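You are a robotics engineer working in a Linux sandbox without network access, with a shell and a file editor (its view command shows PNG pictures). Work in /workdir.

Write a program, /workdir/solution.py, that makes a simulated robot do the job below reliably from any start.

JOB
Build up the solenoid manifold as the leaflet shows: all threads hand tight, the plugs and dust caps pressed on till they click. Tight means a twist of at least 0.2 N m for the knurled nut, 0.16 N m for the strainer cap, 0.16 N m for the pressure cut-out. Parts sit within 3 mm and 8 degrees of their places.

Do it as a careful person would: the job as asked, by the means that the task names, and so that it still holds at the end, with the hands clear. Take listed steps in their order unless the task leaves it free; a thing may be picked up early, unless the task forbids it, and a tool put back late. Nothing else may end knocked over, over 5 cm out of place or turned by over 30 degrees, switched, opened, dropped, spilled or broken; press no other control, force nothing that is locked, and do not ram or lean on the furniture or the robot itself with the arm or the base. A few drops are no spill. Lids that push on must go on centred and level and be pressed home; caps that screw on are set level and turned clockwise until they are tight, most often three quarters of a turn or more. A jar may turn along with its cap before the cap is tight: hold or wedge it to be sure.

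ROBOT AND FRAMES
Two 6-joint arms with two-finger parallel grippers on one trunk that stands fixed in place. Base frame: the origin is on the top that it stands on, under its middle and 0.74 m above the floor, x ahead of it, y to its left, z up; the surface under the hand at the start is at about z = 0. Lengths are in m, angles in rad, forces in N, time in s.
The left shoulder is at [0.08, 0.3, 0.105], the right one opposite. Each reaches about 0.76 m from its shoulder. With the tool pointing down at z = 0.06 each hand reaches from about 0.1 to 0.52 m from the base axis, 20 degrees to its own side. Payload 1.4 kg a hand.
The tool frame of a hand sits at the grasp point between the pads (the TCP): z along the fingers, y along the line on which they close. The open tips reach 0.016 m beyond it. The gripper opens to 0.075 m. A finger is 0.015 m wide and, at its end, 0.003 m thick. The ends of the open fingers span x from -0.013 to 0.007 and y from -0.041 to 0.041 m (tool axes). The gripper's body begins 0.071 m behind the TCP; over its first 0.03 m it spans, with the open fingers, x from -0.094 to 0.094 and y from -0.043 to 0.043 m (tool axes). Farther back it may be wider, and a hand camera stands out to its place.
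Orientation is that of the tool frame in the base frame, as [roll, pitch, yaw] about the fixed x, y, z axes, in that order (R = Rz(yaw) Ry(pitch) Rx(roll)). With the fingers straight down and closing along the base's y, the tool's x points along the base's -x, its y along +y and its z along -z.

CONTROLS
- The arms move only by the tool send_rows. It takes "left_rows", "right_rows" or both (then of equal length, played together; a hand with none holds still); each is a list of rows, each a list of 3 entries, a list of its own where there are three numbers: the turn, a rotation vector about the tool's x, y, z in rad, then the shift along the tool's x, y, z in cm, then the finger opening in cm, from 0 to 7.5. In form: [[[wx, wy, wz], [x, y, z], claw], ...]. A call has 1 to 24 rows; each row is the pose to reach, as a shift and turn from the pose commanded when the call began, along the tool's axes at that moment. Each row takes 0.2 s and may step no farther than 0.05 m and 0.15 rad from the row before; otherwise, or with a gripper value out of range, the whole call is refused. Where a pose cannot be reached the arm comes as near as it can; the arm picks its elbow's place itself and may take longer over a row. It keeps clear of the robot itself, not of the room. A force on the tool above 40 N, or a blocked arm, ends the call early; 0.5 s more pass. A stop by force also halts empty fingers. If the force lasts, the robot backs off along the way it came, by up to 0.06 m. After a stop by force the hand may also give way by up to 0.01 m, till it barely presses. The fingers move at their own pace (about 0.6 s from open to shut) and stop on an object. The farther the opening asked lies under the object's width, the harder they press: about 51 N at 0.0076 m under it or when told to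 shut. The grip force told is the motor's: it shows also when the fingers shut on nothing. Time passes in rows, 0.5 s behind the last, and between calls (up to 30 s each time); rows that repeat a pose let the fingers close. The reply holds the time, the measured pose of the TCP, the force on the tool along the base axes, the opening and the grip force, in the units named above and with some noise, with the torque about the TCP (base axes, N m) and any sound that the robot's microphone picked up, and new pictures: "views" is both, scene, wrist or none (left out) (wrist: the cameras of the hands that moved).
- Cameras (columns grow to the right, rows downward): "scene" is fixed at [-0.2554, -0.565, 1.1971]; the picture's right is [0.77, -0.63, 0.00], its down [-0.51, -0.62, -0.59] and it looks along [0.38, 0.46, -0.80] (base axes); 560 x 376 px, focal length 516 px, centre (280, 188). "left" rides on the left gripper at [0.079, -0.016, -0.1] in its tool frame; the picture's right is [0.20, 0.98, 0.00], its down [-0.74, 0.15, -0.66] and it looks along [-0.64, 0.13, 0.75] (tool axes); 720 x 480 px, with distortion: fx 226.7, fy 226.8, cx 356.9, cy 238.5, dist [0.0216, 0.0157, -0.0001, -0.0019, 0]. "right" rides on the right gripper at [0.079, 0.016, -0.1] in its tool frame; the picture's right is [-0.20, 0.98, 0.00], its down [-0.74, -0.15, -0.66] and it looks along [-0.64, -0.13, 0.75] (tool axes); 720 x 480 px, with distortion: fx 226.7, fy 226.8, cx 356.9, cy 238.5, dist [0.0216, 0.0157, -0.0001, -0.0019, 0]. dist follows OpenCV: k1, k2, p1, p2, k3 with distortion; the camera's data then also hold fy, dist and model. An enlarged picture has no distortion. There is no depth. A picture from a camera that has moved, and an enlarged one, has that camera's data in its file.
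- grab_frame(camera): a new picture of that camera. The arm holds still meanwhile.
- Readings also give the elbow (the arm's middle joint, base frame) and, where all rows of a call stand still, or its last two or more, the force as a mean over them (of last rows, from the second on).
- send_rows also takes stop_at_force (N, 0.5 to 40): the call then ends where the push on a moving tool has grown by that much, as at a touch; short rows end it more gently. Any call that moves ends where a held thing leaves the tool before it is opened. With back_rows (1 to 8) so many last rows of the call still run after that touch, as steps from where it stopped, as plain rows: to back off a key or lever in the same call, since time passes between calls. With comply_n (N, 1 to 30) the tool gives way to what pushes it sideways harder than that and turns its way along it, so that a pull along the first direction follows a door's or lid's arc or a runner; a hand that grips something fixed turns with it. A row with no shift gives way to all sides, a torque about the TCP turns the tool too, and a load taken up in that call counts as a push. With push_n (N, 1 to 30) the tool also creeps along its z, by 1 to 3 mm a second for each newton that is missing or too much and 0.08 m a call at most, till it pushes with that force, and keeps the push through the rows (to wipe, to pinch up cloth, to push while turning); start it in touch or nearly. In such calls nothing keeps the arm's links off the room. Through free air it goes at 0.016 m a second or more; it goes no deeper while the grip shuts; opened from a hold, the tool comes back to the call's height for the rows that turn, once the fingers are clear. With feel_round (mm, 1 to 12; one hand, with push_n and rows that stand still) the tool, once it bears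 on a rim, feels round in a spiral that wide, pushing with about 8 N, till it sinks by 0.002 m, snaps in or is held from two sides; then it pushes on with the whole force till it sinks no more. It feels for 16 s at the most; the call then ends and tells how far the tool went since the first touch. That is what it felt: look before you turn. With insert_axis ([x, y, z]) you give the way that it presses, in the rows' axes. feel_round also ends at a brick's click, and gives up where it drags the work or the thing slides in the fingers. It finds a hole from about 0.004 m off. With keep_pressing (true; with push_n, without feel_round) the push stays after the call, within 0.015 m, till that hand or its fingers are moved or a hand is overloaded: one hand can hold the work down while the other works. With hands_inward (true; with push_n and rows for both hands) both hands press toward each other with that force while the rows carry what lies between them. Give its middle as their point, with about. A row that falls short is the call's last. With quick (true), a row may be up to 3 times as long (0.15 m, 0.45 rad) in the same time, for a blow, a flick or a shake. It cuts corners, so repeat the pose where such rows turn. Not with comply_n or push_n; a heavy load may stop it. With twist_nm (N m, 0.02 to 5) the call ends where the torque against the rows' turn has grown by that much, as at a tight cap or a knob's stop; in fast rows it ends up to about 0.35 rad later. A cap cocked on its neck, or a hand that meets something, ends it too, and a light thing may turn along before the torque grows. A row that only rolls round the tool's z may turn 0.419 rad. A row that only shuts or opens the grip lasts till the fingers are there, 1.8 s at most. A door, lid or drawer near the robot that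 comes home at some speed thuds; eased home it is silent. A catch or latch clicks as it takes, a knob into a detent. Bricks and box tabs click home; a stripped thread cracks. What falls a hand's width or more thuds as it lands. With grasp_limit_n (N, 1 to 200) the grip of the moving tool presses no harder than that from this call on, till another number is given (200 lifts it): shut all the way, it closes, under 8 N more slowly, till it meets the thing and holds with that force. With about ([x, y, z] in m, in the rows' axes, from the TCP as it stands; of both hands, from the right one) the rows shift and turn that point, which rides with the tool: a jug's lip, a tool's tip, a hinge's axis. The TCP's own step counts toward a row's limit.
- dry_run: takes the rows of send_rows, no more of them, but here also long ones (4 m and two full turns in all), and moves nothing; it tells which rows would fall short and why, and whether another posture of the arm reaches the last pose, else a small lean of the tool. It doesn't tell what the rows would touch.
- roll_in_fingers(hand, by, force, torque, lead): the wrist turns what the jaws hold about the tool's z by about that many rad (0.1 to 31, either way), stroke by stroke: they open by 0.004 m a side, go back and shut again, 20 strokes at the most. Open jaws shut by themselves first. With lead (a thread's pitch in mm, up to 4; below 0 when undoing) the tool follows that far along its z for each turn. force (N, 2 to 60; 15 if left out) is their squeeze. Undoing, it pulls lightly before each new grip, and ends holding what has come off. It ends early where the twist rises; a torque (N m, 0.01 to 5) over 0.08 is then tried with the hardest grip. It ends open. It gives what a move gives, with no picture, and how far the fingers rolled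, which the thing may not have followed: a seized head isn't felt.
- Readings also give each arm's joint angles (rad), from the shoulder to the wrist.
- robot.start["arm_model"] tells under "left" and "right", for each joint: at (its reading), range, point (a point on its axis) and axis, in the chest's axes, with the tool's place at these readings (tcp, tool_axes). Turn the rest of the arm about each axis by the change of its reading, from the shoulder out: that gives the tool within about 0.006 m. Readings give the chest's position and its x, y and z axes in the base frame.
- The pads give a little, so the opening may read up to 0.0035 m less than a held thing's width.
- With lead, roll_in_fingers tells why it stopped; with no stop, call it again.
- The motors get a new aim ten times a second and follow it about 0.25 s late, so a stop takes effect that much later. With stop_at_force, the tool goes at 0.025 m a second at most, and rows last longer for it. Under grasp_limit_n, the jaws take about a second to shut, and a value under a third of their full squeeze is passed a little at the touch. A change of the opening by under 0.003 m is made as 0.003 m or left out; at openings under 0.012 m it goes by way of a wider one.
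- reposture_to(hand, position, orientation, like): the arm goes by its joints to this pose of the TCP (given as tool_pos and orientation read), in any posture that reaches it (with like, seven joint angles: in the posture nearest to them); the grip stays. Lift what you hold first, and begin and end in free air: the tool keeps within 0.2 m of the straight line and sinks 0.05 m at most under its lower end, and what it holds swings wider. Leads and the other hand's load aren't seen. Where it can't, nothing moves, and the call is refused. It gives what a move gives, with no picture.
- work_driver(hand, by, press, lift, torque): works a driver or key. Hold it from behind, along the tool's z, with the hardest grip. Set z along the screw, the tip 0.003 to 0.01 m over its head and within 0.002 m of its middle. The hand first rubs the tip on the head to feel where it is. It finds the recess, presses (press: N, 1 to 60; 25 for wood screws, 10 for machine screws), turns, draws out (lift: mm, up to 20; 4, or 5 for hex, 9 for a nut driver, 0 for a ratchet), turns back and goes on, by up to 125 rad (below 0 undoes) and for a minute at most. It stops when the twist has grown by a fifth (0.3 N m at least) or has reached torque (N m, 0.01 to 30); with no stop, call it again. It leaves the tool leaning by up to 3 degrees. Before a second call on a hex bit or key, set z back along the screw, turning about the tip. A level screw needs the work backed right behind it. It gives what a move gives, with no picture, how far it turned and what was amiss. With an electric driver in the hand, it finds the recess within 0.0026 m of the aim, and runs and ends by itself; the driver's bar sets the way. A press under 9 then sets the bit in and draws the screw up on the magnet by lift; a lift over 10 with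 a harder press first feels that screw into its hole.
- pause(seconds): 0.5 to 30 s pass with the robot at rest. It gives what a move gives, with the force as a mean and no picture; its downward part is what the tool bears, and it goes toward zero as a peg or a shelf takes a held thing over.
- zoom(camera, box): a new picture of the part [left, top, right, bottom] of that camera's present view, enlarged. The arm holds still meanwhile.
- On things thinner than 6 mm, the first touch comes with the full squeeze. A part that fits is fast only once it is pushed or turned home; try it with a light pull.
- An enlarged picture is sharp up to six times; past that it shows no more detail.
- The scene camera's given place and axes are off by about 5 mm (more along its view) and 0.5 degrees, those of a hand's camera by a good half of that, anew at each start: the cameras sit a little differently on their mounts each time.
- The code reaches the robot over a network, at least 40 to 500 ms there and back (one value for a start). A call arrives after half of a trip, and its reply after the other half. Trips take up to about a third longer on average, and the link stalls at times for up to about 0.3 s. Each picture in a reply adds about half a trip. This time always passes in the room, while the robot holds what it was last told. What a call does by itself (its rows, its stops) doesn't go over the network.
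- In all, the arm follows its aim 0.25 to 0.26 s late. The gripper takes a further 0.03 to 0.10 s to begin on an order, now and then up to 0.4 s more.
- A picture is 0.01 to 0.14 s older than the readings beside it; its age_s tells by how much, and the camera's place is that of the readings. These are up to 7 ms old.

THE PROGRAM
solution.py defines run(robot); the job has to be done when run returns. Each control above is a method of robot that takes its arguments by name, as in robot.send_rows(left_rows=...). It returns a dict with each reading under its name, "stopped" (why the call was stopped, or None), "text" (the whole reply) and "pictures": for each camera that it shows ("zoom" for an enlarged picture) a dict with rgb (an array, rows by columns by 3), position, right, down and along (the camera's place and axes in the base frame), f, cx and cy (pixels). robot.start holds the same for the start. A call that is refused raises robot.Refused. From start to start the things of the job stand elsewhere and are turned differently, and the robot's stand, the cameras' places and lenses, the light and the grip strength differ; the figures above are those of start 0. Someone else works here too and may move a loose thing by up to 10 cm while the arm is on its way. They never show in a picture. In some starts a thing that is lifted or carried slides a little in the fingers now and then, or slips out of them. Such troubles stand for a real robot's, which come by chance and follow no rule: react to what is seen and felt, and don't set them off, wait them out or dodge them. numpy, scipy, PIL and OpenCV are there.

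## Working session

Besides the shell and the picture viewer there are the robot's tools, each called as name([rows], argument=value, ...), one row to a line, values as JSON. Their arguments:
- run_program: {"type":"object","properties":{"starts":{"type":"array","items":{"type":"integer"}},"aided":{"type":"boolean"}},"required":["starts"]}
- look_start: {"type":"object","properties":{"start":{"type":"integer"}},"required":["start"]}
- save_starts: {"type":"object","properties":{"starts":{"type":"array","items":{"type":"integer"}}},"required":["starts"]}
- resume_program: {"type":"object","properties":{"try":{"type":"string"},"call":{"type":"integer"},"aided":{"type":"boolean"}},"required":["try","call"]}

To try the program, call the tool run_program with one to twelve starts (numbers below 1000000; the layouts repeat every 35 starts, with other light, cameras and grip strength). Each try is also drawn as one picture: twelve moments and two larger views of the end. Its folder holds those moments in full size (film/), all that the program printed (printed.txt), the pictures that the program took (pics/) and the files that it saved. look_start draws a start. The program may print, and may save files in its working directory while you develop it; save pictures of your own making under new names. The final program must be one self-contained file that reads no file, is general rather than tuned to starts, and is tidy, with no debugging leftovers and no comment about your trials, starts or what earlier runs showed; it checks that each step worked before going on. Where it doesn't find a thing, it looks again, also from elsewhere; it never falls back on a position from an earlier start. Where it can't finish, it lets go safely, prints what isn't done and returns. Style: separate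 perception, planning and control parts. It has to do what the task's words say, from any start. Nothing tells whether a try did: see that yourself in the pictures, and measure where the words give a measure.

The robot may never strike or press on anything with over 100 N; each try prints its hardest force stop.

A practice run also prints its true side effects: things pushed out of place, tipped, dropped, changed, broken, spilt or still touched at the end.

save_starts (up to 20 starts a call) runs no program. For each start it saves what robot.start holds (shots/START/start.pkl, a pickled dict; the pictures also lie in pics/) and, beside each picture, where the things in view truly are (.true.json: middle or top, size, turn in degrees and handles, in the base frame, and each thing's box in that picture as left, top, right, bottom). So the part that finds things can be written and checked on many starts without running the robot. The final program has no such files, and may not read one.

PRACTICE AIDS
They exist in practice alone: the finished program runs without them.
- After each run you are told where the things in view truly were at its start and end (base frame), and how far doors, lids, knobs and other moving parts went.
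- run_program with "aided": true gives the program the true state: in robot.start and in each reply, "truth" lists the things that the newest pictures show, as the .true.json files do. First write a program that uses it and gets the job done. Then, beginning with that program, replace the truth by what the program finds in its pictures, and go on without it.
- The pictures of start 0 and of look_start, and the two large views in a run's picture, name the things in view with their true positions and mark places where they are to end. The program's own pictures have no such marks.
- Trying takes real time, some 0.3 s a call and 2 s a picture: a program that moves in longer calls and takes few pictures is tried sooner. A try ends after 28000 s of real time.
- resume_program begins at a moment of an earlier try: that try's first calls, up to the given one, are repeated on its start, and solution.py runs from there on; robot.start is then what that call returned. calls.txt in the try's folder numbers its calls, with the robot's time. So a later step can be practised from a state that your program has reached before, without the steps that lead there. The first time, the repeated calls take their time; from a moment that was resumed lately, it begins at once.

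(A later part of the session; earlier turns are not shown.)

```bash
cd /workdir && cat src/e_belief.py src/f_world.py
```

```text
# =====================================================================================================================
# Perception over time: one Kalman filter for the errors of the arms and cameras and for the poses of all things
# =====================================================================================================================

BELIEF_SIZE = 6 * 34


class Uncertain:
    """A pose, with the slope that tells how it moves with the belief's errors."""

    def __init__(self, frame, slope=None):
        self.frame, self.slope = frame, np.zeros((6, BELIEF_SIZE)) if slope is None else slope

    def __matmul__(self, other):
        frame = self.frame @ other.frame
        return Uncertain(frame, carrying(frame[:3, 3] - self.frame[:3, 3]) @ self.slope
                         + turning(self.frame) @ other.slope)

    def inverse(self):
        return Uncertain(inv(self.frame), -turning(self.frame).T @ carrying(-self.frame[:3, 3]) @ self.slope)


class Belief:
    """Entries of six numbers each, poses or joint vectors, with the joint covariance of their errors."""

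    def __init__(self):
        self.values, self.slots, self.covariance = {}, {}, np.zeros((BELIEF_SIZE, BELIEF_SIZE))

    def put(self, key, value, spread, slope=None):
        """Sets an entry whose error is the slope times the errors so far, plus new noise."""
        slot = self.slots.setdefault(key, slice(6 * len(self.slots), 6 * len(self.slots) + 6))
        slope = np.zeros((6, BELIEF_SIZE)) if slope is None else slope
        rows = slope @ self.covariance
        self.covariance[slot], self.covariance[:, slot] = rows, rows.T
        self.covariance[slot, slot] = rows @ slope.T + spread
        self.values[key] = value

    def loosen(self, key, spread):
        self.covariance[self.slots[key], self.slots[key]] += spread

    def slope(self, key):
        return np.eye(BELIEF_SIZE)[self.slots[key]]

    def pose(self, key):
        return Uncertain(self.values[key], self.slope(key))

    def spread(self, uncertain):
        return uncertain.slope @ self.covariance @ uncertain.slope.T

    def observe(self, predict, measured, information, evidence):
        """Takes in a pose that was measured, with its information and the information vector left over at it."""
        before, step = dict(self.values), np.zeros(BELIEF_SIZE)
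        for _ in range(3):
            expected = predict()
            shared = self.covariance @ expected.slope.T
            gain = shared @ np.linalg.inv(np.eye(6) + information @ expected.slope @ shared)
            step = gain @ (information @ (difference(measured, expected.frame) + expected.slope @ step) + evidence)
            for key, slot in self.slots.items():
                self.values[key] = nudged(before[key], step[slot]) if before[key].ndim == 2 else before[key] + step[slot]
        self.covariance -= gain @ information @ shared.T
        self.covariance = (self.covariance + self.covariance.T) / 2


class ArmModel:
    """Where an arm truly is for given joint readings: offsets, gearing, sag, a displaced foot, and a local slack."""

    MIDDLE = np.array([0, 0.5, 1.2, 1.0, np.pi / 2, 0])
    MASSES = [(1, 1.5, (20, 0, 237)), (2, 1.0, (-10, 0, 490)), (3, 0.45, (-60, 0, 650)), (4, 0.4, (-40, 0, 723)),
              (5, 0.75, (-31, 0, 769))]
    OFFSET = np.diag([0.015, 0.015, 0.03, 0.07, 0.05, 0.05]) ** 2
    SLACK = spread_of(0.6 * MM, 0.2 * DEG)

    def __init__(self, belief, side, start):
        self.belief, self.side = belief, side
        self.chain = Chain(start["arm_model"][side], np.array(start["chest position"]))
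        self.foot = pose([*self.chain.base, 0])
        self.mount = inv(tool_reading(start, side)) @ View(start["pictures"][side]).camera
        self.camera_y = round(self.mount[1, 3] / MM)
        self.last_seen = self.chain.joints_at(tool_reading(start, side))
        for name, value, spread in (
                ("offset", np.zeros(6), self.OFFSET), ("gearing", np.zeros(6), np.eye(6) * 0.006 ** 2),
                ("sag", np.array([0, 1, 1, 6, 6, 6]) * 1e-3, np.diag(np.array([0.01, 1, 1, 5, 5, 5]) * 1e-3) ** 2),
                ("slack", np.eye(4), self.SLACK), ("mount", self.mount, spread_of(3 * MM, 0.25 * DEG))):
            belief.put((side, name), value, spread)
        # The finger tips start within millimetres of their reading: the foot makes up for what the offsets shift them.
        shift = np.diag([1, 1, 1, 0, 0, 0]) @ self.chain.jacobian(self.last_seen) @ belief.slope((side, "offset"))
        belief.put((side, "foot"), self.foot, spread_of(4.5 * MM, 0.5 * DEG), -shift)

    def entry(self, name):
        return self.belief.values[self.side, name]

    def weights(self, joints):
        """The torque that gravity puts on each joint, for rows of joint angles."""
        links, chain = self.chain.links(joints), self.chain
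        points = np.einsum("nkij,kj->nki", links[..., :3, :3], chain.points) + links[..., :3, 3]
        axes, torques = np.einsum("nkij,kj->nki", links[..., :3, :3], chain.axes), np.zeros((len(joints), 6))
        for link, mass, place in self.MASSES:
            arms = (links[:, link] @ self.foot @ np.r_[np.array(place) * MM, 1])[:, None, :3] - points
            torques[:, :link + 1] += 9.81 * mass * (axes[..., 1] * arms[..., 0] - axes[..., 0] * arms[..., 1])[:, :link + 1]
        return torques

    def error(self, joints):
        return (self.entry("offset") + self.entry("gearing") * (joints - self.MIDDLE)
                + self.entry("sag") * self.weights(joints))

    def links(self, joints):
        """For rows of readings, the true poses of the links about the foot, and of the tool."""
        links = self.entry("foot") @ inv(self.foot) @ self.chain.links(joints + self.error(joints))
        return links @ self.foot, links[:, 5] @ self.chain.tool @ self.entry("slack")

    def tool(self, joints):
        """The tool's true pose at a reading."""
        true = joints + self.error(joints[None])[0]
        slopes = [self.belief.slope((self.side, name)) * np.reshape(factor, (-1, 1)) for name, factor in
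                  (("offset", 1), ("gearing", joints - self.MIDDLE), ("sag", self.weights(joints[None])))]
        reach = Uncertain(inv(self.foot) @ self.chain.forward(true), self.chain.jacobian(true) @ sum(slopes))
        return self.belief.pose((self.side, "foot")) @ reach @ self.belief.pose((self.side, "slack"))

    def camera(self, joints):
        return self.tool(joints) @ self.belief.pose((self.side, "mount"))

    def inverse(self, tools):
        """The readings at which the tool truly has these poses, and the room that they leave to the limits."""
        joints, room = self.chain.inverse(self.foot @ inv(self.entry("foot")) @ tools @ inv(self.entry("slack")))
        near = np.flatnonzero(room > 0)
        joints[near] -= self.error(joints[near] - self.entry("offset"))
        room[near] = np.minimum(room[near], self.chain.room(joints[near]))
        return joints, room

    def forget(self, joints):
        """The slack that was learnt in one posture holds only near it, and the offsets creep as the arm moves."""
        moved = np.linalg.norm((joints - self.last_seen) * [1, 1, 1, 1, 1, 0.5])
        key, kept, self.last_seen = (self.side, "slack"), np.exp(-moved / 1.2), joints
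        self.belief.loosen((self.side, "offset"), 0.0025 * moved * self.OFFSET)
        self.belief.put(key, nudged(np.eye(4), kept * difference(self.entry("slack"), np.eye(4))),
                        (1 - kept ** 2) * self.SLACK, kept * self.belief.slope(key))
# =====================================================================================================================
# Perception: what is known of the bench, and how pictures add to it
# =====================================================================================================================

SIDES = ("left", "right")
KINDS = list(dict.fromkeys(step.kind for step in STEPS))


def other_side(side):
    return SIDES[side == "left"]


class Thing:
    """Something with a pose in the belief, relative to its parent: "bench", "manifold", a hand, or None if unknown.

    A part on the manifold knows the step that put it there, and one in a hand the grasp with which it was taken."""

    def __init__(self, shape, kind=None):
        self.shape, self.kind, self.parent = shape, kind, None
        self.last_place = self.step = self.grasp = None


class World:
    """The robot's state and all things, as far as they have been found."""

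    def __init__(self, start):
        self.belief = Belief()
        self.models = {side: ArmModel(self.belief, side, start) for side in SIDES}
        self.joints, self.gaps = {}, {}
        self.read(start)
        self.scene_camera = View(start["pictures"]["scene"]).camera
        self.belief.put("scene", self.scene_camera, spread_of(np.array([5, 5, 10]) * MM, 0.5 * DEG, self.scene_camera))
        self.manifold, self.leaflet = Thing(MANIFOLD), Thing(LEAFLET)
        self.parts = [Thing(step.kind.shape, step.kind) for step in STEPS]

    def read(self, reply):
        for side in SIDES:
            self.joints[side] = self.models[side].chain.joints_at(tool_reading(reply, side))
            self.gaps[side] = reply[side + "_grip_width"]

    def origin(self, parent):
        if parent in SIDES:
            return self.models[parent].tool(self.joints[parent])
        return self.pose(self.manifold) if parent == "manifold" else Uncertain(np.eye(4))

    def pose(self, thing):
        return self.origin(thing.parent) @ self.belief.pose(thing)

    def frame(self, thing):
        return self.pose(thing).frame

    def middle(self, thing):
        return apply(self.frame(thing), thing.shape.middle)

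    def put(self, thing, parent, frame, spread, step=None):
        """Says where a thing is, relative to its parent."""
        thing.parent, thing.step = parent, step
        self.belief.put(thing, frame, spread)

    def attach(self, part, hold):
        """Notes that a hand has gripped a part; the pads centre and square it."""
        deviation = self.origin(hold.side).inverse() @ self.pose(part) @ Uncertain(hold.spin @ hold.grasp.frame)
        free = np.array([1, 0, 1, 0, 1, 0])
        held = Uncertain(nudged(np.eye(4), free * difference(deviation.frame, np.eye(4))),
                         free[:, None] * deviation.slope) @ Uncertain(inv(hold.grasp.frame))
        part.parent, part.step, part.grasp = hold.side, None, hold.grasp
        self.belief.put(part, held.frame, grip_spread(held.frame, 0.7 * MM, 2 * DEG), held.slope)

    def sits_as(self, part, grasp, leeway=1.0):
        """Whether a held part sits in the hand much as a grasp has it."""
        return (separation(self.belief.values[part], inv(grasp.frame)) / (3.5 * MM, 5 * DEG) < leeway).all()

    def mount(self, part, step, doubt):
        """Notes that a part is on a step's seat, with a doubt (m) about its height."""
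        spread = spread_of([0.6 * MM, 0.6 * MM, doubt], np.array([1, 1, 0.3 if part.kind.turned else 3]) * DEG)
        self.put(part, "manifold", self.seat_on_manifold(step, step.seat), spread, step)

    def lose(self, part):
        part.last_place, part.parent, part.step = self.middle(part) * (1, 1, 0), None, None

    def held(self, side):
        return next((part for part in self.parts if part.parent == side), None)

    def mounted(self, step):
        return next((part for part in self.parts if part.step is step), None)

    def missing(self):
        return [part for part in self.parts if part.parent is None]

    def loose(self, place, within=np.inf):
        """The parts that lie on the bench within a distance of a place, the nearest first."""
        apart = {part: np.linalg.norm((self.middle(part) - place)[:2]) for part in self.parts if part.parent == "bench"}
        return sorted((part for part in apart if apart[part] < within), key=apart.get)

    def seat_on_manifold(self, step, height):
        """The pose on the manifold of a part that is over its seat with its foot at a height (mm)."""
        base = np.eye(4)
        if step.base and self.mounted(step.base):
            coil = self.belief.values[self.mounted(step.base)]
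            base = pose(coil[:3, 3] * (1, 1, 0), heading(coil[:, 0]) * Z)
        elif step.base:
            base = self.seat_on_manifold(step.base, 0)
        return base @ pose(np.array([*step.place, height]) * MM)

    def seat(self, step, height):
        return self.frame(self.manifold) @ self.seat_on_manifold(step, height)

    def standing(self, without=None):
        """The robot's parts that never move, without one side's pedestal if asked."""
        return [Body(MAST, np.eye(4)), *[Body(FOOT_PLATE, model.foot) for model in self.models.values()],
                *[Body(PEDESTAL, model.foot) for side, model in self.models.items() if side != without]]

    def arm_bodies(self, side, joints=None):
        model = self.models[side]
        links, tools = model.links((self.joints[side] if joints is None else joints)[None])
        return [*[Body(shape, links[0, link]) for link, shape in LIMB_SHAPES.items()], Body(HAND, tools[0]),
                Body(finger_shape(round(self.gaps[side] / MM, 1)), tools[0])]

    def bodies(self, without=None):
        """How everything but the arms looks."""
        bodies = [Body(thing.shape, self.frame(thing)) for thing in (self.manifold, self.leaflet, *self.parts)
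                  if thing.parent and thing is not without]
        if self.manifold.parent:
            bodies += [Body(shape, self.frame(self.manifold)) for shape in (HOLDER, BACKGROUND, FLOOR)]
        return bodies + self.standing()

    def hulls(self, side=None, without=None):
        """The room that the parts take up, without what one hand holds."""
        return [Body(part.kind.hull, self.frame(part)) for part in self.parts
                if part.parent not in (None, side) and part is not without]

    def fixtures(self):
        """The room that the manifold and what stands round it take up."""
        if not self.manifold.parent:
            return [Body(UNEXPLORED, np.eye(4))]
        frame = self.frame(self.manifold)
        leaflet = (LEAFLET_HULL, self.frame(self.leaflet)) if self.leaflet.parent else (LEAFLET_ROOM, frame @ LEAFLET_PLACE)
        return [Body(*leaflet), *[Body(shape, frame) for shape in (MANIFOLD, HOLDER, BACKGROUND)]]

    def obstacles(self, side, without=None, parked=False):
        """What an arm has to keep clear of, with the other arm where it is or where it parks."""
        return [*self.hulls(side, without), *self.fixtures(), *self.standing(side),
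                *self.arm_bodies(other_side(side), PARKED if parked else None)]

    def tool_doubt(self, side):
        """The standard deviation (m) of where a hand is among the things."""
        tool = self.pose(self.manifold).inverse() @ self.origin(side) if self.manifold.parent else self.origin(side)
        return np.sqrt(np.trace(self.belief.spread(tool)[:3, :3]))


def model_error(view, frame, shape):
    """The covariance of the error that an imperfect model leaves in a fit: mostly along the line of sight."""
    offset = apply(frame, shape.middle) - frame[:3, 3]
    sight = frame[:3, 3] + offset - view.eye
    share, turn = (0.008, 0.8 * DEG) if shape.radius < 0.06 else (0.0015, 0.08 * DEG)
    across = 0.1 * MM + 0.2 / view.scale(view.eye + sight)
    return spread_of([across, across, across + share * np.linalg.norm(sight)], turn,
                     pose(turn=turn_between(Z, unit(sight))), offset)


def resting_spread(frame, kind, shift=30 * MM, turn=20 * DEG, flat=True):
    """The covariance of the pose of a part that rests on a level surface, or leans on something if not flat."""
    rise, tilt = (0.3 * MM, 0.3 * DEG) if flat else (2 * MM, 14 * DEG)
    turns = [tilt, tilt, turn]
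    if kind.turned:
        turns[2 if abs(frame[2, 2]) > 0.7 else 0] = 0.3 * DEG
    return spread_of([shift, shift, rise], turns, pose(turn=heading(frame[:, 2]) * Z), frame[:3, :3] @ kind.hull.middle)


def grip_spread(frame, shift, turn):
    """The covariance of the pose of a part in the hand, which can slide and swivel between the pads."""
    return spread_of([shift, 0.15 * MM, shift], [0.5 * DEG, turn, 0.5 * DEG], about=TIP / 2 * Z - frame[:3, 3])


def resting_frames(kind, place, rests, pace=15):
    """The poses in which a part can rest at a place."""
    return [pose(place, yaw * DEG * Z) @ rest for rest in rests
            for yaw in ([0] if kind.turned and abs(rest[2, 2]) > 0.99 else range(0, 360, pace))]


class Eyes:
    """Takes pictures and brings what they show into the belief."""

    def __init__(self, robot, world):
        self.robot, self.world, self.belief = robot, world, world.belief
        self.lenses = {name: View(picture) for name, picture in robot.start["pictures"].items()}

    def camera(self, name, joints=None):
        if name == "scene":
            return self.belief.pose("scene")
        return self.world.models[name].camera(self.world.joints[name] if joints is None else joints)

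    def take(self, name, point=None, span=None):
        """A picture from a camera: all that it sees, or a span (m) about a point."""
        lens = self.lenses[name]
        lens.camera, centre, size = self.camera(name).frame, lens.size / 2, lens.size * 1.0
        if point is not None:
            size *= np.clip(span * lens.scale(point) / size[0], 1 / 6, 1)
            centre = np.clip(lens.project(point), size / 2, lens.size - size / 2)
        return self.zoom(name, centre - size / 2, centre + size / 2)

    def tiles(self, name, count):
        """Enlarged pictures, count by count, that cover all that a camera sees."""
        size = self.lenses[name].size / count
        return [self.zoom(name, size * cell, size * cell + size) for cell in itertools.product(range(count), repeat=2)]

    def zoom(self, name, low, high):
        reply = self.robot.zoom(camera=name, box=[round(float(edge), 3) for edge in (*low, *high)])
        return self.adopt(name, reply["pictures"]["zoom"])

    def adopt(self, name, picture):
        view = View(picture)
        view.name, view.joints = name, None
        if name == "scene":
            view.aim = inv(self.world.scene_camera) @ view.camera
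        else:
            model = self.world.models[name]
            view.joints = self.world.joints[name]
            view.aim = inv(model.chain.forward(view.joints) @ model.mount) @ view.camera
            model.forget(view.joints)
        self.refresh(view)
        view.weigh_wood(self.world.bodies(), self.lenses[name].wood)
        self.lenses[name].wood = 0.7 * self.lenses[name].wood + 0.3 * view.wood
        return view

    def viewpoint(self, view):
        return self.camera(view.name, view.joints) @ Uncertain(view.aim)

    def refresh(self, view):
        view.camera = self.viewpoint(view).frame
        view.robot = [body for side in SIDES for body in self.world.arm_bodies(side)
                      if side != view.name or body.shape not in (HAND, LIMB_SHAPES[4])]
        if view.name in SIDES:
            view.robot.append(Body(PALM, self.world.origin(view.name).frame))

    def expectation(self, view, locate):
        """A function that gives a pose as it would appear if the view's camera were where it is now thought to be."""
        camera = Uncertain(view.camera)
        return lambda: camera @ (self.viewpoint(view).inverse() @ locate())

    def doubt(self, view, thing):
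        """How far (m) from its expected place a thing may appear."""
        spread = self.belief.spread(self.expectation(view, lambda: self.world.pose(thing))())
        return 3 * np.sqrt(np.trace(spread[:3, :3]))

    def measure(self, view, shape, locate, others, least, starts=(None,), retries=0):
        """Fits a shape to the view near the pose that locate() gives, and takes that in if it fits well enough."""
        self.refresh(view)
        predict = self.expectation(view, locate)
        body = Body(shape, predict().frame)
        floor = model_error(view, body.frame, shape)
        spread = self.belief.spread(predict()) + floor
        reach = np.clip(2.5 * np.sqrt(np.trace(spread[:3, :3])) * view.scale(body.middle), 6, 50)
        best = best_fit(view, body, others, spread, reach, least + 0.1, starts, retries)
        step = difference(best.frame, body.frame)
        surprise = step @ np.linalg.solve(spread, step)
        self.note(view, shape, best, step, surprise)
        if best.quality < least or best.count < 30 or surprise > 40:
            return False
        soften = np.linalg.inv(np.eye(6) + best.information @ floor)
        self.belief.observe(predict, best.frame, soften @ best.information, soften @ np.linalg.solve(spread, step))
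        self.refresh(view)
        return True

    def note(self, *what):
        pass

    def measure_thing(self, view, thing, least=0.4, **options):
        return self.measure(view, thing.shape, lambda: self.world.pose(thing), self.world.bodies(thing), least, **options)

    def measure_fingers(self, view):
        """Learns how a hand's camera sits from the fingers in its picture."""
        shape, side = finger_shape(round(self.world.gaps[view.name] / MM, 1)), view.name
        self.refresh(view)
        return self.measure(view, shape, lambda: self.world.origin(side), [], 0.45, retries=5)

    def find_manifold(self, view):
        """Looks for the manifold anywhere that it can stand before the robot."""
        matches = []
        for y in (-0.2, 0, 0.2):
            frames = [pose((0.35, y, 0), yaw * DEG * Z) for yaw in range(-120, -59, 5)]
            if view.inside(view.project(frames[0][:3, 3]), -40):
                matches += match(view, MANIFOLD, frames, self.world.bodies(), 0.13)[:2]
        for found in sorted(matches, key=lambda found: -found.gain)[:3]:
            self.world.put(self.world.manifold, "bench", found.frame, spread_of([0.03, 0.03, 0], [0, 0, 6 * DEG]))
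            if self.measure_thing(view, self.world.manifold, 0.45, starts=[None, found.frame], retries=4):
                return True
            self.world.manifold.parent = None
        return False

    def find_leaflet(self, view):
        world = self.world
        world.put(world.leaflet, "manifold", LEAFLET_PLACE, spread_of([60 * MM, 15 * MM, 4 * MM], [DEG, 0, 3 * DEG]))
        frame = world.frame(world.leaflet)
        starts = [frame @ pose((x * MM, y * MM, 0)) for x in range(-90, 91, 30) for y in (-10, 10)]
        if not self.measure_thing(view, world.leaflet, 0.5, starts=starts):
            world.leaflet.parent = None
        return world.leaflet.parent is not None
```

```bash
cd /workdir && cat src/j_job.py
```

```text
# =====================================================================================================================
# The job: looking round, handling the parts, and the order of work
# =====================================================================================================================


class Scout:
    """Takes the cameras to where they see what is needed."""

    NEAR, FAR = (0.06, 0.09, 0.12), (0.14, 0.18, 0.22)

    def __init__(self, robot, world):
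        self.robot, self.world, self.eyes = robot, world, Eyes(robot, world)
        self.finder = Finder(self.eyes)
        self.arms = {side: Arm(robot, world, side) for side in SIDES}

    def park(self, *sides):
        for side in sides:
            if np.abs(self.arms[side].joints - PARKED).max() > 0.1:
                self.arms[side].travel(PARKED)

    def arm(self, side):
        """An arm to work with, once the other is out of its way."""
        self.park(other_side(side))
        return self.arms[side]

    def look_with(self, side, point, distances, near, without=None):
        """Brings an empty hand's camera to where it sees a point; tells whether there is such a place."""
        for joints in itertools.islice(viewpoints(self.world, side, point, distances, near, without), 4):
            with contextlib.suppress(Trouble):
                self.arm(side).travel(joints, WIDEST)
                return True
        return False

    def look_at(self, point, distances, without=None, span=None, roll=0.0):
        """A picture of a point, or None, from the nearer hand that can get there; roll asks for another side."""
        for side in sorted(SIDES, key=lambda side: np.linalg.norm(point[:2] - self.world.models[side].chain.base)):
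            near = self.arms[side].joints.copy()
            near[5] -= np.copysign(roll, near[5])
            if self.look_with(side, point, distances, near, without):
                return self.eyes.take(side, point if span else None, span)
        return None

    def prepare(self):
        """Finds the manifold and the leaflet, learns the arms' errors from them, and looks for the parts."""
        world, eyes = self.world, self.eyes
        for view in self.overviews():
            if eyes.find_manifold(view):
                eyes.find_leaflet(view)
                break
        else:
            raise Trouble("the manifold is not to be found")
        self.park(*SIDES)
        if not world.leaflet.parent:
            eyes.find_leaflet(eyes.take("scene"))
        eyes.measure_thing(eyes.take("scene", world.frame(world.manifold)[:3, 3], 0.5), world.manifold)
        for side in SIDES:
            self.calibrate(side)
        self.search(lambda: not world.missing())

    def overviews(self):
        yield self.eyes.adopt("scene", self.robot.start["pictures"]["scene"])
        self.park(*SIDES)
        yield self.eyes.take("scene")
        for side in SIDES:
            self.arm(side).travel(FOLDED - [0, 0.1, 0.3, 0, 0, 0])
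            yield self.eyes.take(side)

    def calibrate(self, side):
        world, eyes = self.world, self.eyes
        for x, distances, roll in ((0, (0.2, 0.25, 0.3), 0), (-0.06, (0.1, 0.15, 0.2, 0.3), 1.2),
                                   (0.06, (0.1, 0.15, 0.2, 0.3), -1.2)):
            point = apply(world.frame(world.manifold), (x, 0, 0.04))
            if self.look_with(side, point, distances, np.r_[self.arms[side].joints[0], FOLDED[1:5], roll], world.manifold):
                view = eyes.take(side)
                eyes.measure_fingers(view)
                eyes.measure_thing(view, world.manifold, retries=10)

    def search(self, content, thorough=False):
        """Looks for the missing parts from one place after another, until content() says that it may stop."""
        for views, perched in self.sweeps(thorough):
            self.finder.detect(list(filter(None, views)), perched)
            if content():
                break

    def sweeps(self, thorough):
        """Views of where parts were last, of the whole bench, of what that left hidden, and of all from close by."""
        world, finder = self.world, self.finder
        places = [part.last_place for part in world.missing() if part.last_place is not None]
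        centre = places[-1] if places else world.frame(world.manifold)[:3, 3]
        finder.restart()
        for place in places:
            yield [self.look_at(place, self.FAR)], False
        self.park(*SIDES)
        yield self.eyes.tiles("scene", 3), False
        for spot in itertools.islice(finder.spots(centre), 16):
            yield [self.look_at(spot, self.FAR)], False
        if thorough:
            for part in world.loose(centre):
                world.lose(part)
            finder.restart()
            for spot in itertools.islice(finder.spots(centre), 60):
                yield [self.look_at(spot, self.NEAR)], True

    def inspect(self, part, hold=None):
        """Measures a loose part and its neighbours from close by, if it can with the hand that is to take it."""
        world, middle = self.world, self.world.middle(part)
        if hold and self.look_with(hold.side, middle, self.NEAR, self.arms[hold.side].joints_for(hold.tool)[0], part):
            view = self.eyes.take(hold.side, middle, 0.2)
        else:
            view = self.look_at(middle, self.NEAR + self.FAR, part, 0.2)
        if view and not self.finder.confirm(view, part):
            raise Trouble(f"the {part.kind.name} is not where it was")
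        for other in world.loose(middle, 0.08) if view else ():
            if other is not part:
                self.finder.check(view, other)
        if view and world.missing():
            self.finder.detect([view])

    def sight_held(self, side, part, step):
        """Measures how a part sits in the hand, and how it lies to a step's seat; tells whether it was seen."""
        world, eyes = self.world, self.eyes
        view = eyes.take(side, world.middle(part), 0.18)
        if step:
            eyes.measure_thing(view, world.manifold)
            if step.base and world.mounted(step.base):
                eyes.measure_thing(view, world.mounted(step.base))
        return self.finder.confirm_held(view, part)

    def looks_seated(self, side, part):
        """Whether a part that was just put on is as low as it should be; one that is not there is trouble."""
        world, step, view = self.world, part.step, self.eyes.take(side, self.world.middle(part), 0.2)
        if not self.finder.confirm_mounted(view, part):
            view = self.look_at(world.middle(part), self.NEAR, part, 0.2, roll=1.5) or view
            if not self.finder.confirm_mounted(view, part) and self.finder.absent(view, part):
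                world.lose(part)
                raise Trouble(f"the {part.kind.name} did not stay on its seat")
        doubt = np.sqrt(world.belief.spread(world.belief.pose(part))[2, 2])
        return world.belief.values[part][2, 3] < (step.seat + 2.5) * MM + 2 * doubt

    def review(self):
        """Looks over the finished manifold; an outer part that is plainly gone counts as missing."""
        world = self.world
        for x in (HOUSING, 0, NIPPLE):
            view = self.look_at(apply(world.frame(world.manifold), np.array([x, 0, 120]) * MM), self.NEAR, span=0.3)
            if view and self.eyes.measure_thing(view, world.manifold):
                for part in world.parts:
                    if part.step and part.step.method != "slide":
                        self.finder.check(view, part)


class Handler:
    """Moves parts about, one grasp, carry or set-down at a time, and plans anew after each."""

    def __init__(self, scout):
        self.scout, self.world, self.eyes, self.arms = scout, scout.world, scout.eyes, scout.arms
        self.failed_holds = []

    @contextlib.contextmanager
    def trying(self, hold):
        """The arm for a hold, which is noted if it leads to trouble."""
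        try:
            yield self.scout.arm(hold.side)
        except Trouble:
            self.failed_holds.append(hold)
            raise

    def next_hold(self, part, step):
        holds = Router(self.world, part, self.failed_holds).plan(step)
        if not holds and self.failed_holds:
            holds = Router(self.world, part).plan(step)
        if not holds:
            if step:
                self.make_room(part, step)
            raise Trouble(f"no hand can get at the {part.kind.name} and bring it to its place")
        return holds[0]

    def bring(self, part, step):
        """Makes one move toward a step's seat or, with no step, a free place; gives the hold once the part is there."""
        hold = self.next_hold(part, step)
        if part.parent == "bench":
            self.scout.inspect(part, hold)
            hold = self.next_hold(part, step)
            self.grasp(part, hold)
            self.arms[hold.side].rise(HOVER)
            return None
        if part.parent == "manifold":
            self.grasp(part, hold)
        elif not self.carry(part, hold):
            return None
        elif not hold.station.step:
            self.set_down(part, hold)
        return hold if hold.station.step is step else None

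    def grasp(self, part, hold):
        """Comes down on a part, with a last look from just over it, and grips it."""
        world, lift = self.world, hold.station.lift

        def aim(height):
            return shifted(world.frame(part) @ hold.spin @ hold.grasp.frame, height * Z)

        with self.trying(hold) as arm:
            top = apply(world.frame(part), part.kind.hull.corners)[:, 2].max()
            clear = np.clip(top + 7 * MM - apply(aim(0), TIP * Z)[2], 15 * MM, lift)
            arm.travel(arm.joints_for(aim(lift))[0], hold.opening)
            for height in (lift, clear):
                planned = world.middle(part)
                self.scout.finder.check(self.eyes.take(arm.side, planned, 0.17), part)
                if part.parent is None or np.linalg.norm(world.middle(part) - planned) > 6 * MM:
                    raise Trouble(f"the {part.kind.name} has moved")
                arm.settle(aim(clear), 1.5 * MM, tries=2)
            try:
                arm.settle(aim(3 * MM), 1.5 * MM, 0.008, 1)
                if arm.tool[2, 3] > aim(7 * MM)[2, 3]:
                    raise Trouble(f"the fingers do not get down beside the {part.kind.name}")
                arm.settle(aim(0), 0.7 * MM, 0.004, 2)
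                arm.grip(part.kind.squeeze)
                if not arm.holds(hold.grasp.width):
                    raise Trouble(f"the {part.kind.name} was not gripped well")
            except Trouble:
                arm.release(hold.opening)
                arm.rise(lift)
                raise
            world.attach(part, hold)

    def carry(self, part, hold):
        """Takes a held part to over a station; tells whether it still sits in the hand as planned."""
        world, step = self.world, hold.station.step
        with self.trying(hold) as arm:
            arm.travel(arm.joints_for(shifted(hold.tool, hold.station.lift * Z))[0])
            if step:
                self.eyes.measure_thing(self.eyes.take(arm.side), world.manifold, retries=4)
                if step.base and world.mounted(step.base):
                    world.mount(world.mounted(step.base), step.base, 1 * MM)
            if not self.scout.sight_held(arm.side, part, step) and step and len(self.failed_holds) < 2:
                raise Trouble(f"the {part.kind.name} is not to be seen in the hand")
        return world.sits_as(part, hold.grasp)

    def set_down(self, part, hold):
        frame = hold.station.frame
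        tool = frame @ hold.spin @ inv(self.world.belief.values[part])
        with self.trying(hold) as arm:
            arm.settle(shifted(tool, 6 * MM * Z), 1.2 * MM, 0.008, 2)
            if arm.tool[2, 3] > tool[2, 3] + 11 * MM:
                arm.rise(HOVER)
                raise Trouble(f"something lies where the {part.kind.name} was to go")
            arm.glide(shifted(tool, -2 * MM * Z), 0.003)
            arm.release(hold.opening)
            frame = shifted(frame, -self.scout.finder.hovering(part.kind, frame) * Z)
            self.world.put(part, "bench", frame, resting_spread(frame, part.kind, 3 * MM, 5 * DEG))
            arm.rise(HOVER)

    def fit_on(self, part, hold):
        """Puts a held part on its seat, fastens it and lets go; tells whether it felt or sounded home."""
        step = hold.station.step
        with self.trying(hold) as arm:
            seating = Seating(arm, part, hold)
            fresh = seating.height > step.mouth + 3
            try:
                if fresh:
                    seating.hover(6, 1 * MM)
                    self.scout.sight_held(arm.side, part, step)
                    seating.hover(3, 0.5 * MM)
                    seating.lower(max(step.mouth - 6, step.rest))
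                    self.scout.sight_held(arm.side, part, step)
                    if step.method == "slide" and seating.height > step.mouth - 2:
                        raise Trouble(f"the {part.kind.name} was pushed up between the fingers")
                seating.lower(step.rest)
            except Trouble:
                arm.rise(max(step.mouth + 10 - seating.height, 5) * MM)
                raise
            try:
                home = step.method == "slide" or (seating.screw(fresh) if step.method == "screw" else seating.press())
            finally:
                seating.leave()
            return home or (step.method == "press" and seating.poke())

    def take_stock(self):
        """Notices a part that has left a hand, and looks for what has newly gone missing."""
        world = self.world
        for side, arm in self.arms.items():
            if part := world.held(side):
                arm.grip(part.kind.squeeze)
                if arm.holds(part.grasp.width):
                    return
                world.lose(part)
        long_gone = sum(part.last_place is None for part in world.missing())
        if len(world.missing()) > long_gone:
            self.scout.search(lambda: len(world.missing()) <= long_gone)
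            for part in world.missing():
                part.last_place = None

    def clear(self, part):
        """Takes a part to a free place on the bench."""
        for _ in range(6):
            with contextlib.suppress(Trouble):
                self.take_stock()
                if part.parent is None or self.bring(part, None):
                    return

    def empty_hands(self):
        for part in filter(None, map(self.world.held, SIDES)):
            self.clear(part)

    def make_room(self, part, step):
        """For a part that cannot be brought to its seat: looks closer, then moves away what lies next to either."""
        world = self.world
        self.empty_hands()
        if part.parent == "bench":
            self.scout.inspect(part)
        if part.parent and not Router(world, part).plan(step):
            for other in world.loose(world.middle(part), 0.1) + world.loose(world.seat(step, 0)[:3, 3], 0.1):
                if other is not part and Router(world, other).best_hold(0):
                    self.clear(other)
                    break

    def clear_ahead(self, step):
        """Moves away loose parts near a step's seat that the parts which go on before them would wall in."""
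        world = self.world
        for part in world.loose(world.seat(step, 0)[:3, 3], 0.11):
            last = max(number for number, other in enumerate(STEPS) if other.kind is part.kind)
            coming = [Body(other.kind.hull, world.seat(other, other.seat))
                      for other in STEPS[:last] if not world.mounted(other)]
            if part.parent == "bench" and coming:
                now, later = Router(world, part).pick_up(), Router(world, part, extra=coming).best_hold(0)
                if now and (not later or later.cost > now.cost + 1):
                    self.clear(part)


class Job:
    """Takes the steps in their order, makes sure of each, and makes good what goes wrong."""

    MOVES, FITTINGS = 24, 4  # The most moves, good and bad, that one part gets, and the most tries at fastening it.

    def __init__(self, robot):
        self.world = World(robot.start)
        self.scout = Scout(robot, self.world)
        self.handler, self.unconfirmed = Handler(self.scout), []

    def build(self):
        self.scout.prepare()
        for _ in range(2):
            for step in STEPS:
                if not self.world.mounted(step) and not self.do(step):
                    self.unconfirmed.append(step)
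            self.scout.review()
            if all(map(self.world.mounted, STEPS)):
                break

    def do(self, step):
        """Puts one part on; tells whether it is known to be home."""
        handler, part, felt, troubles = self.handler, None, [], []
        handler.failed_holds = []
        handler.clear_ahead(step)
        for _ in range(self.MOVES):
            part = self.choose(step, part)
            try:
                if hold := handler.bring(part, step):
                    felt.append(handler.fit_on(part, hold))
                    if sum(felt) > (0 if self.scout.looks_seated(hold.side, part) else 1):
                        return True
                    if len(felt) >= self.FITTINGS:
                        break
            except Trouble as trouble:
                troubles.append(trouble)
                felt = felt if self.world.mounted(step) else []
                if len(troubles) % 2 == 0:
                    handler.empty_hands()
        if not self.world.mounted(step):
            raise troubles[-1] if troubles else Trouble(f"the {step.kind.name} did not reach its seat")
        return False

    def choose(self, step, last):
        """The part to go on with: one that is in a hand, on the seat or was last handled, else the nearest of its kind."""
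        world = self.world

        def stock():
            parts = [*map(world.held, SIDES), world.mounted(step), last, *world.loose(world.seat(step, 0)[:3, 3])]
            return [part for part in parts if part and part.parent and part.kind is step.kind]

        with contextlib.suppress(Trouble):
            self.handler.take_stock()
        if any(part and part.kind is not step.kind for part in map(world.held, SIDES)):
            raise Trouble("a part cannot be put down")
        if not stock():
            self.scout.search(stock, thorough=True)
        if not stock():
            raise Trouble(f"no {step.kind.name} is to be found")
        return stock()[0]

    def finish(self):
        """Puts down what is still held, takes the hands away and tells what is not done."""
        self.handler.empty_hands()
        for side, arm in self.scout.arms.items():
            with contextlib.suppress(Trouble):
                if part := self.world.held(side):
                    arm.release(WIDEST)
                    self.world.lose(part)
                self.scout.park(side)
        for number, step in enumerate(STEPS, 1):
            if not self.world.mounted(step):
                print(f"Not done: part {number}, the {step.kind.name}.")
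            elif step in self.unconfirmed:
                print(f"Not known to be home: part {number}, the {step.kind.name}.")


def run(robot):
    job = Job(robot)
    try:
        job.build()
    except Trouble as trouble:
        print(f"Gave up: {trouble}.")
    finally:
        job.finish()
```

```bash
cd /workdir && cat src/i_control.py; cat dev/flip_eval.py dev/flip.py
```

```text
# =====================================================================================================================
# Control: moving one arm, and the moves that put a part on its seat
# =====================================================================================================================


class Trouble(Exception):
    """Something went otherwise than planned."""


class Stopped(Trouble):
    """The robot ended a move early."""


class Arm:
    """Moves an arm in true poses. Its commands lead the readings by what friction and weight hold the joints back."""

    MOST_LEAD = 0.025
    STIFFNESS = np.array([80, 90, 90, 10, 10, 10])  # N m per radian that a joint lags behind its command.
    FULL_GRIP = 50

    def __init__(self, robot, world, side):
        self.robot, self.world, self.side, self.model = robot, world, side, world.models[side]
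        self.command, self.lead, self.opening = self.joints, np.zeros(6), WIDEST
        self.doubt, self.clicked, self.reply = 0.0, False, robot.start

    @property
    def joints(self):
        return self.world.joints[self.side]

    @property
    def tool(self):
        return self.model.tool(self.joints).frame

    @property
    def gap(self):
        return self.world.gaps[self.side]

    def reading(self, name):
        return self.reply[f"{self.side}_{name}"]

    def joints_for(self, tools):
        joints, room = self.model.inverse(np.reshape(tools, (-1, 4, 4)))
        if room.min() < 0.003:
            raise Trouble("a pose is out of reach")
        return joints

    def send(self, commands, **options):
        """Plays rows of joint commands."""
        chain = self.model.chain
        commands = np.clip(commands, chain.limits[:, 0] + 0.004, chain.limits[:, 1] - 0.004)
        for rows in np.array_split(commands, 1 + (len(commands) - 1) // 24):
            steps = inv(chain.forward(self.command)) @ chain.forward(rows)
            entries = [[rotvec(step).tolist(), (100 * step[:3, 3]).tolist(), 100 * float(self.opening)] for step in steps]
            try:
                self.reply = reply = self.robot.send_rows(**{self.side + "_rows": entries}, **options)
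            except self.robot.Refused as refusal:
                raise Trouble(f"a move was refused: {refusal}") from refusal
            self.world.read(reply)
            self.command = rows[-1]
            self.clicked |= any(sound in str(reply.get("heard")) for sound in ("snap", "click"))
            if reply["stopped"] or "out of reach" in reply["text"]:
                self.command, self.lead, self.doubt = self.joints, np.zeros(6), 1.0
                raise Stopped(reply["stopped"] or "the arm fell short")

    def reckon(self):
        """After a stop the command is not known; in free air it lies close to the reading."""
        self.command = self.command + self.doubt * (self.joints - self.command)
        self.doubt /= 1 + self.doubt

    def rows_along(self, postures, paces):
        """Picks rows from close postures so that each step is allowed and moves the hand by about its pace (m)."""
        tools = self.model.chain.forward(postures)
        shifts = np.linalg.norm(np.diff(tools[:, :3, 3], axis=0), axis=1)
        turns = Rotation.from_matrix(tools[1:, :3, :3] @ tools[:-1, :3, :3].transpose(0, 2, 1)).magnitude()
        swings = np.abs(np.diff(postures, axis=0)).max(1)
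        efforts = np.max([shifts / 0.042, turns / 0.13, (shifts + 0.06 * swings) / paces], axis=0)
        efforts = np.r_[0, np.cumsum(efforts + 1e-9)]
        marks = np.linspace(0, efforts[-1], 2 + int(efforts[-1]))[1:]
        return np.array([np.interp(marks, efforts, column) for column in postures.T]).T

    def travel(self, goal, opening=None):
        """Goes to a posture along a free path, the slower the nearer it comes to anything or to its end."""
        space = Space(self.world, self.side, self.gap if opening is None else max(self.gap, opening))
        path = space.route(self.joints, goal)
        if path is None:
            raise Trouble("there is no free way")
        postures, marks = space.along(path, 0.004)
        room = np.minimum(np.interp(marks, marks[::4], space.clearance(postures[::4])), 0.6 * (marks[-1] - marks))
        postures += np.linspace(self.command - self.joints, np.zeros(6), len(postures))
        self.opening, self.lead = self.opening if opening is None else opening, np.zeros(6)
        self.send(np.r_[self.rows_along(postures, np.clip(1.5 * room[1:], 0.012, 0.07)), [goal]],
                  **({} if opening is None else {"grasp_limit_n": self.FULL_GRIP}))
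        self.reckon()

    def follow(self, tools, pace=0.012, rests=2, **options):
        """Moves the command through true poses that lie close together."""
        rows = self.rows_along(np.r_[[self.command], self.joints_for(tools) + self.lead], pace)
        self.send(np.r_[rows, rows[[-1] * rests]], **options)

    def glide(self, tool, pace=0.012, rests=2):
        """Moves the command along a straight line to a true pose."""
        start = self.model.tool(self.command - self.lead).frame
        way = difference(tool, start)
        self.follow([nudged(start, share * way) for share in np.linspace(0, 1, 12)[1:]], pace, rests)

    def correct(self, tool, within, tries):
        """In free air, makes up for the joints' lag until the tool is at a true pose to within a distance (m)."""
        for left in range(tries, -1, -1):
            self.lead = np.clip(self.command - self.joints, -self.MOST_LEAD, self.MOST_LEAD)
            if not left or np.linalg.norm(difference(tool, self.tool) * [1, 1, 0.4, 0.02, 0.02, 0.01]) < within:
                break
            self.glide(tool, 0.004)

    def settle(self, tool, within, pace=0.012, tries=4):
        self.glide(tool, pace)
        self.correct(tool, within, tries)

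    def rise(self, height):
        """Goes straight up by a height, or by as much of it as is in reach."""
        tools = np.array([shifted(self.tool, share * height * Z) for share in np.linspace(0, 1, 9)])
        reached = np.cumprod(self.model.inverse(tools)[1] > 0.005).sum()
        if reached > 1:
            self.glide(tools[reached - 1], rests=1)

    def work_fingers(self, opening, done, **options):
        self.opening = opening
        for _ in range(4):
            with contextlib.suppress(Stopped):
                self.send(self.command[None], **options)
            if done():
                break

    def grip(self, force):
        def done():
            return self.gap < 2 * MM or self.reading("finger_force") > 0.75 * min(force, 35) - 0.5

        self.work_fingers(0, done, grasp_limit_n=force)

    def release(self, opening):
        self.work_fingers(opening, lambda: self.gap > opening - 1.5 * MM)
        self.reckon()

    def holds(self, width):
        return -6.5 * MM < self.gap - width < 3 * MM

    def push(self, point, force, rocking=0.0):
        """Leans down on a point ever harder, and then rocks to and fro (m), until something clicks; eases off again."""
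        jacobian = self.model.chain.jacobian(self.joints + self.model.error(self.joints[None])[0])
        give = jacobian.T @ np.r_[-Z, np.cross(point - self.tool[:3, 3], -Z)] / self.STIFFNESS
        eased, floor = self.command, self.tool[2, 3] - 11 * MM

        def lean(*commands, pace=0.008):
            rows = self.rows_along(Space.along([self.command, *commands], 1 * MM)[0], pace)
            self.send(np.r_[rows, rows[[-1, -1]]])

        with contextlib.suppress(Stopped):
            for _ in range(7):
                missing = force - self.reading("contact_force")[2]
                if not self.clicked and missing > 2 and self.tool[2, 3] > floor:
                    lean(self.command + min(missing, 10) * give)
            for way in (X, Y) if rocking else ():
                swing = np.linalg.solve(jacobian, np.r_[rocking * way, 0, 0, 0])
                if not self.clicked:
                    lean(self.command + swing, self.command - swing, self.command, pace=0.002)
            lean(eased, pace=0.02)


class Seating:
    """Puts a held part onto its seat. Heights are those of the part's foot over the bench, in millimetres."""

    OVERSHOOT = 3.5  # How far below a height the command goes, so that the lagging arm gets there.
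    PUSH = 34  # N with which a part is pressed on at the most.
    TWIST = 0.26  # N m from which on a thread counts as tight.
    RUNNING_GRIP, WRINGING_GRIP = 30, 40  # N; the fingers slip round a part at about 0.01 N m for each.

    def __init__(self, arm, part, hold):
        self.arm, self.world, self.part, self.hold, self.step = arm, arm.world, part, hold, hold.station.step
        arm.clicked = False

    @property
    def in_hand(self):
        return self.world.belief.values[self.part]

    @property
    def height(self):
        return (self.arm.tool @ self.in_hand)[2, 3] / MM

    @property
    def turn(self):
        """How far clockwise the hand has turned from its hold."""
        return (0.6 - heading((self.arm.tool @ inv(self.tool(0)))[:, 0])) % (2 * np.pi) - 0.6

    def tool(self, height, turn=0.0):
        return self.world.seat(self.step, height) @ self.hold.spin @ pose(turn=-turn * Z) @ inv(self.in_hand)

    def hover(self, over, within):
        self.arm.settle(self.tool(self.step.mouth + over), within, 0.004)

    def lower(self, height):
        """Lets the part down to a height, and stirs it in growing circles where it catches."""
        start = max(self.height, height)
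        for stage in np.linspace(start, height, 2 + int((start - height) / 14))[1:]:
            for radius in (0, 1.5 * MM, 3 * MM, 4.5 * MM):
                if radius:
                    self.stir(radius)
                self.arm.glide(self.tool(stage - self.OVERSHOOT), 0.003)
                if self.height < stage + 1.8:
                    break
            else:
                raise Trouble(f"the {self.part.kind.name} catches on its seat")

    def stir(self, radius):
        height, twist = self.height - self.OVERSHOOT, 0 if self.part.kind.turned else 4 * DEG
        self.arm.follow([shifted(self.tool(height, twist * np.sin(k * np.pi / 4.75)),
                                 radius * min(1, (1 + k) / 3, (19 - k) / 3) * np.array([np.cos(k), np.sin(k), 0]))
                         for k in range(20)], 0.005)

    def press(self):
        """Presses the part on as hard as the grip bears; tells whether it clicked."""
        if not self.arm.clicked:
            thin = self.part.kind is not PLUG
            self.arm.grip(self.part.kind.squeeze if thin else 2 * self.arm.FULL_GRIP)
            self.arm.push(self.world.seat(self.step, self.height)[:3, 3], 20 if thin else self.PUSH)
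        return self.arm.clicked

    def poke(self):
        """Presses the part, once it is let go, home with the shut finger tips; tells whether it clicked."""
        arm, turn = self.arm, self.arm.tool[:3, :3]
        top = self.world.seat(self.step, self.step.rest)[:3, 3] + self.part.kind.height * Z
        lowest = np.interp(turn[2, 0], [-0.05, 0.05], [FINGER_FRONT, FINGER[0][1]])
        tool = pose(top - turn @ np.array([lowest * MM, 0, TIP]), turn)
        arm.settle(shifted(tool, 7 * MM * Z), 1.5 * MM, tries=2)
        arm.grip(30)
        arm.settle(shifted(tool, 3 * MM * Z), 0.7 * MM, 0.004)
        arm.glide(shifted(tool, -self.OVERSHOOT * MM * Z), 0.003)
        arm.push(top, self.PUSH, 6 * MM)
        arm.rise(15 * MM)
        arm.release(self.hold.opening)
        return arm.clicked

    def screw(self, fresh):
        """Turns the part stroke by stroke until it resists, and wrings it with a harder grip; tells whether it is tight.

        A fresh part that sits badly in the hand is only started on its thread, so that it can be gripped anew."""
        step, first, turned, wrung = self.step, min(self.height, self.step.rest), 0.0, False
        badly_held = fresh and not self.world.sits_as(self.part, self.part.grasp, 0.6)
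        self.arm.grip(self.RUNNING_GRIP)
        while turned < (3 if badly_held else step.turn + 25):
            height = np.interp(turned + self.hold.stroke / 2, [0, step.turn], [first, step.seat])
            if turned:
                self.regrip(height, self.RUNNING_GRIP)
            resisted = self.stroke(height, self.hold.stroke, 0.01, twist_nm=self.TWIST)
            stuck, wrung = wrung and self.turn < 0.3, resisted
            turned += max(self.turn, 0.3) + 2 * resisted
            if resisted:
                # This stroke runs out without a stop, since a stop lets the hand twist back.
                self.regrip(height, self.WRINGING_GRIP)
                if self.stroke(height, min(self.hold.stroke, 0.55), 0.003) or stuck:
                    return True
        return False

    def stroke(self, height, angle, pace, **options):
        """Turns the part clockwise with a light push; tells whether it resisted with the twist."""
        try:
            self.arm.follow([self.tool(height - 1.5, turn) for turn in np.linspace(0, angle, 24)], pace, **options)
        except Stopped as stop:
            if "torque" not in str(stop):
                raise
            return True
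        return self.arm.reading("torque")[2] > self.TWIST

    def regrip(self, height, force):
        self.arm.release(self.hold.opening)
        self.arm.follow([self.tool(height, turn) for turn in np.linspace(max(self.turn, 0), 0, 24)], 0.02)
        self.arm.correct(self.tool(height), 1.2 * MM, 2)
        self.arm.grip(force)
        if not self.arm.holds(self.hold.grasp.width):
            raise Trouble(f"the {self.part.kind.name} is no longer between the fingers")

    def leave(self):
        """Lets go of the part on its seat and draws the hand out."""
        step = self.step
        self.arm.release(self.hold.opening)
        self.world.mount(self.part, step, 4 * MM)
        self.arm.rise(self.hold.station.lift + (step.rest - step.seat) * MM)
exec(open('/workdir/dev/mk.py').read())
def cases():
    for d in ('031_start10','031_start11','032_start14','032_start15'):
        R=Run('/workdir/runs/'+d)
        for name,call,m in pickle.load(open(R.d+'/shots.pkl','rb')):
            w,v=view_from(R,snap_at(R,call)); p=w.loose(m)[0]
            yield d,call,w,v,p,m
if __name__=='__main__':
  ims=[]
  for d,call,w,v,p,m in cases():
    class E: world=w
    F=Finder(E); K=p.kind; out={}
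    for g in F.guesses(v,m,K,K.rests,{0},w.bodies(p),0.015):
        if abs(g.frame[2,2])>0.9:
            j=F.judged(g,p,False) if g.merit>0 else g; out[round(g.frame[2,2])]='m%.0f q%.2f'%(g.merit,j.quality)
    b=F.identify(v,m,[K],0.015,p)
    print(d[-2:],call,v.name[0],K.name,'true',round(w.frame(p)[2,2]),'up',out.get(1),'down',out.get(-1),'' if abs(b.frame[2,2]-w.frame(p)[2,2])<0.1 else 'WRONG')
    if w.frame(p)[2,2]<0 and d[-2:] in ('10','14'):
        q=v.project(m); h=0.035*v.scale(m); ims.append(cv2.warpAffine(v.rgb,np.array([[90/h,0,90-q[0]*90/h],[0,90/h,90-q[1]*90/h]]),(180,180),flags=cv2.INTER_CUBIC))
  mont(ims,'pics/a.png',8,180)
_stop = Router.stopovers
def _flipped(self, toward, upright=0.0):
    return [s._replace(cost=s.cost + 30 * (s.frame[2, 2] > -0.9)) for s in _stop(self, toward)]
def _put(self):
    places = _stop(self, self.here.frame[:3, 3]); self.add(places)
    return self.solve([k for k, s in enumerate(self.stations) if k and s.frame[2, 2] < -0.9])[1]
def _build(self):
    self.scout.prepare(); w, h = self.world, self.handler
    keep = Router.put_away; Router.put_away = _put; shots = []
    for kind in (RED_CAP, BLUE_CAP, PLUG, CUT_OUT):
        part = next(p for p in w.loose(np.array([0.25, 0.3, 0])) if p.kind is kind); h.failed_holds = []
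        for _ in range(12):
            try:
                h.take_stock()
                if h.bring(part, None) and w.frame(part)[2, 2] < -0.9: break
            except Trouble: pass
        say("FLIPPED", kind.name, w.frame(part)[2, 2])
        if part.parent == "bench":
            m = w.middle(part)
            for d, roll in ((Scout.NEAR, 0), (Scout.NEAR, 1.5), (Scout.FAR, 1.5)):
                v = self.scout.look_at(m, d, part, 0.2, roll)
                if v: self.scout.eyes.measure_thing(v, part); shots.append((kind.name, v.call, m))
            self.scout.park(*SIDES); shots.append((kind.name, self.scout.eyes.take("scene", m, 0.2).call, m))
    pickle.dump(shots, open("shots.pkl", "wb"))
Job.build = _build
Job.finish = lambda self: None
```

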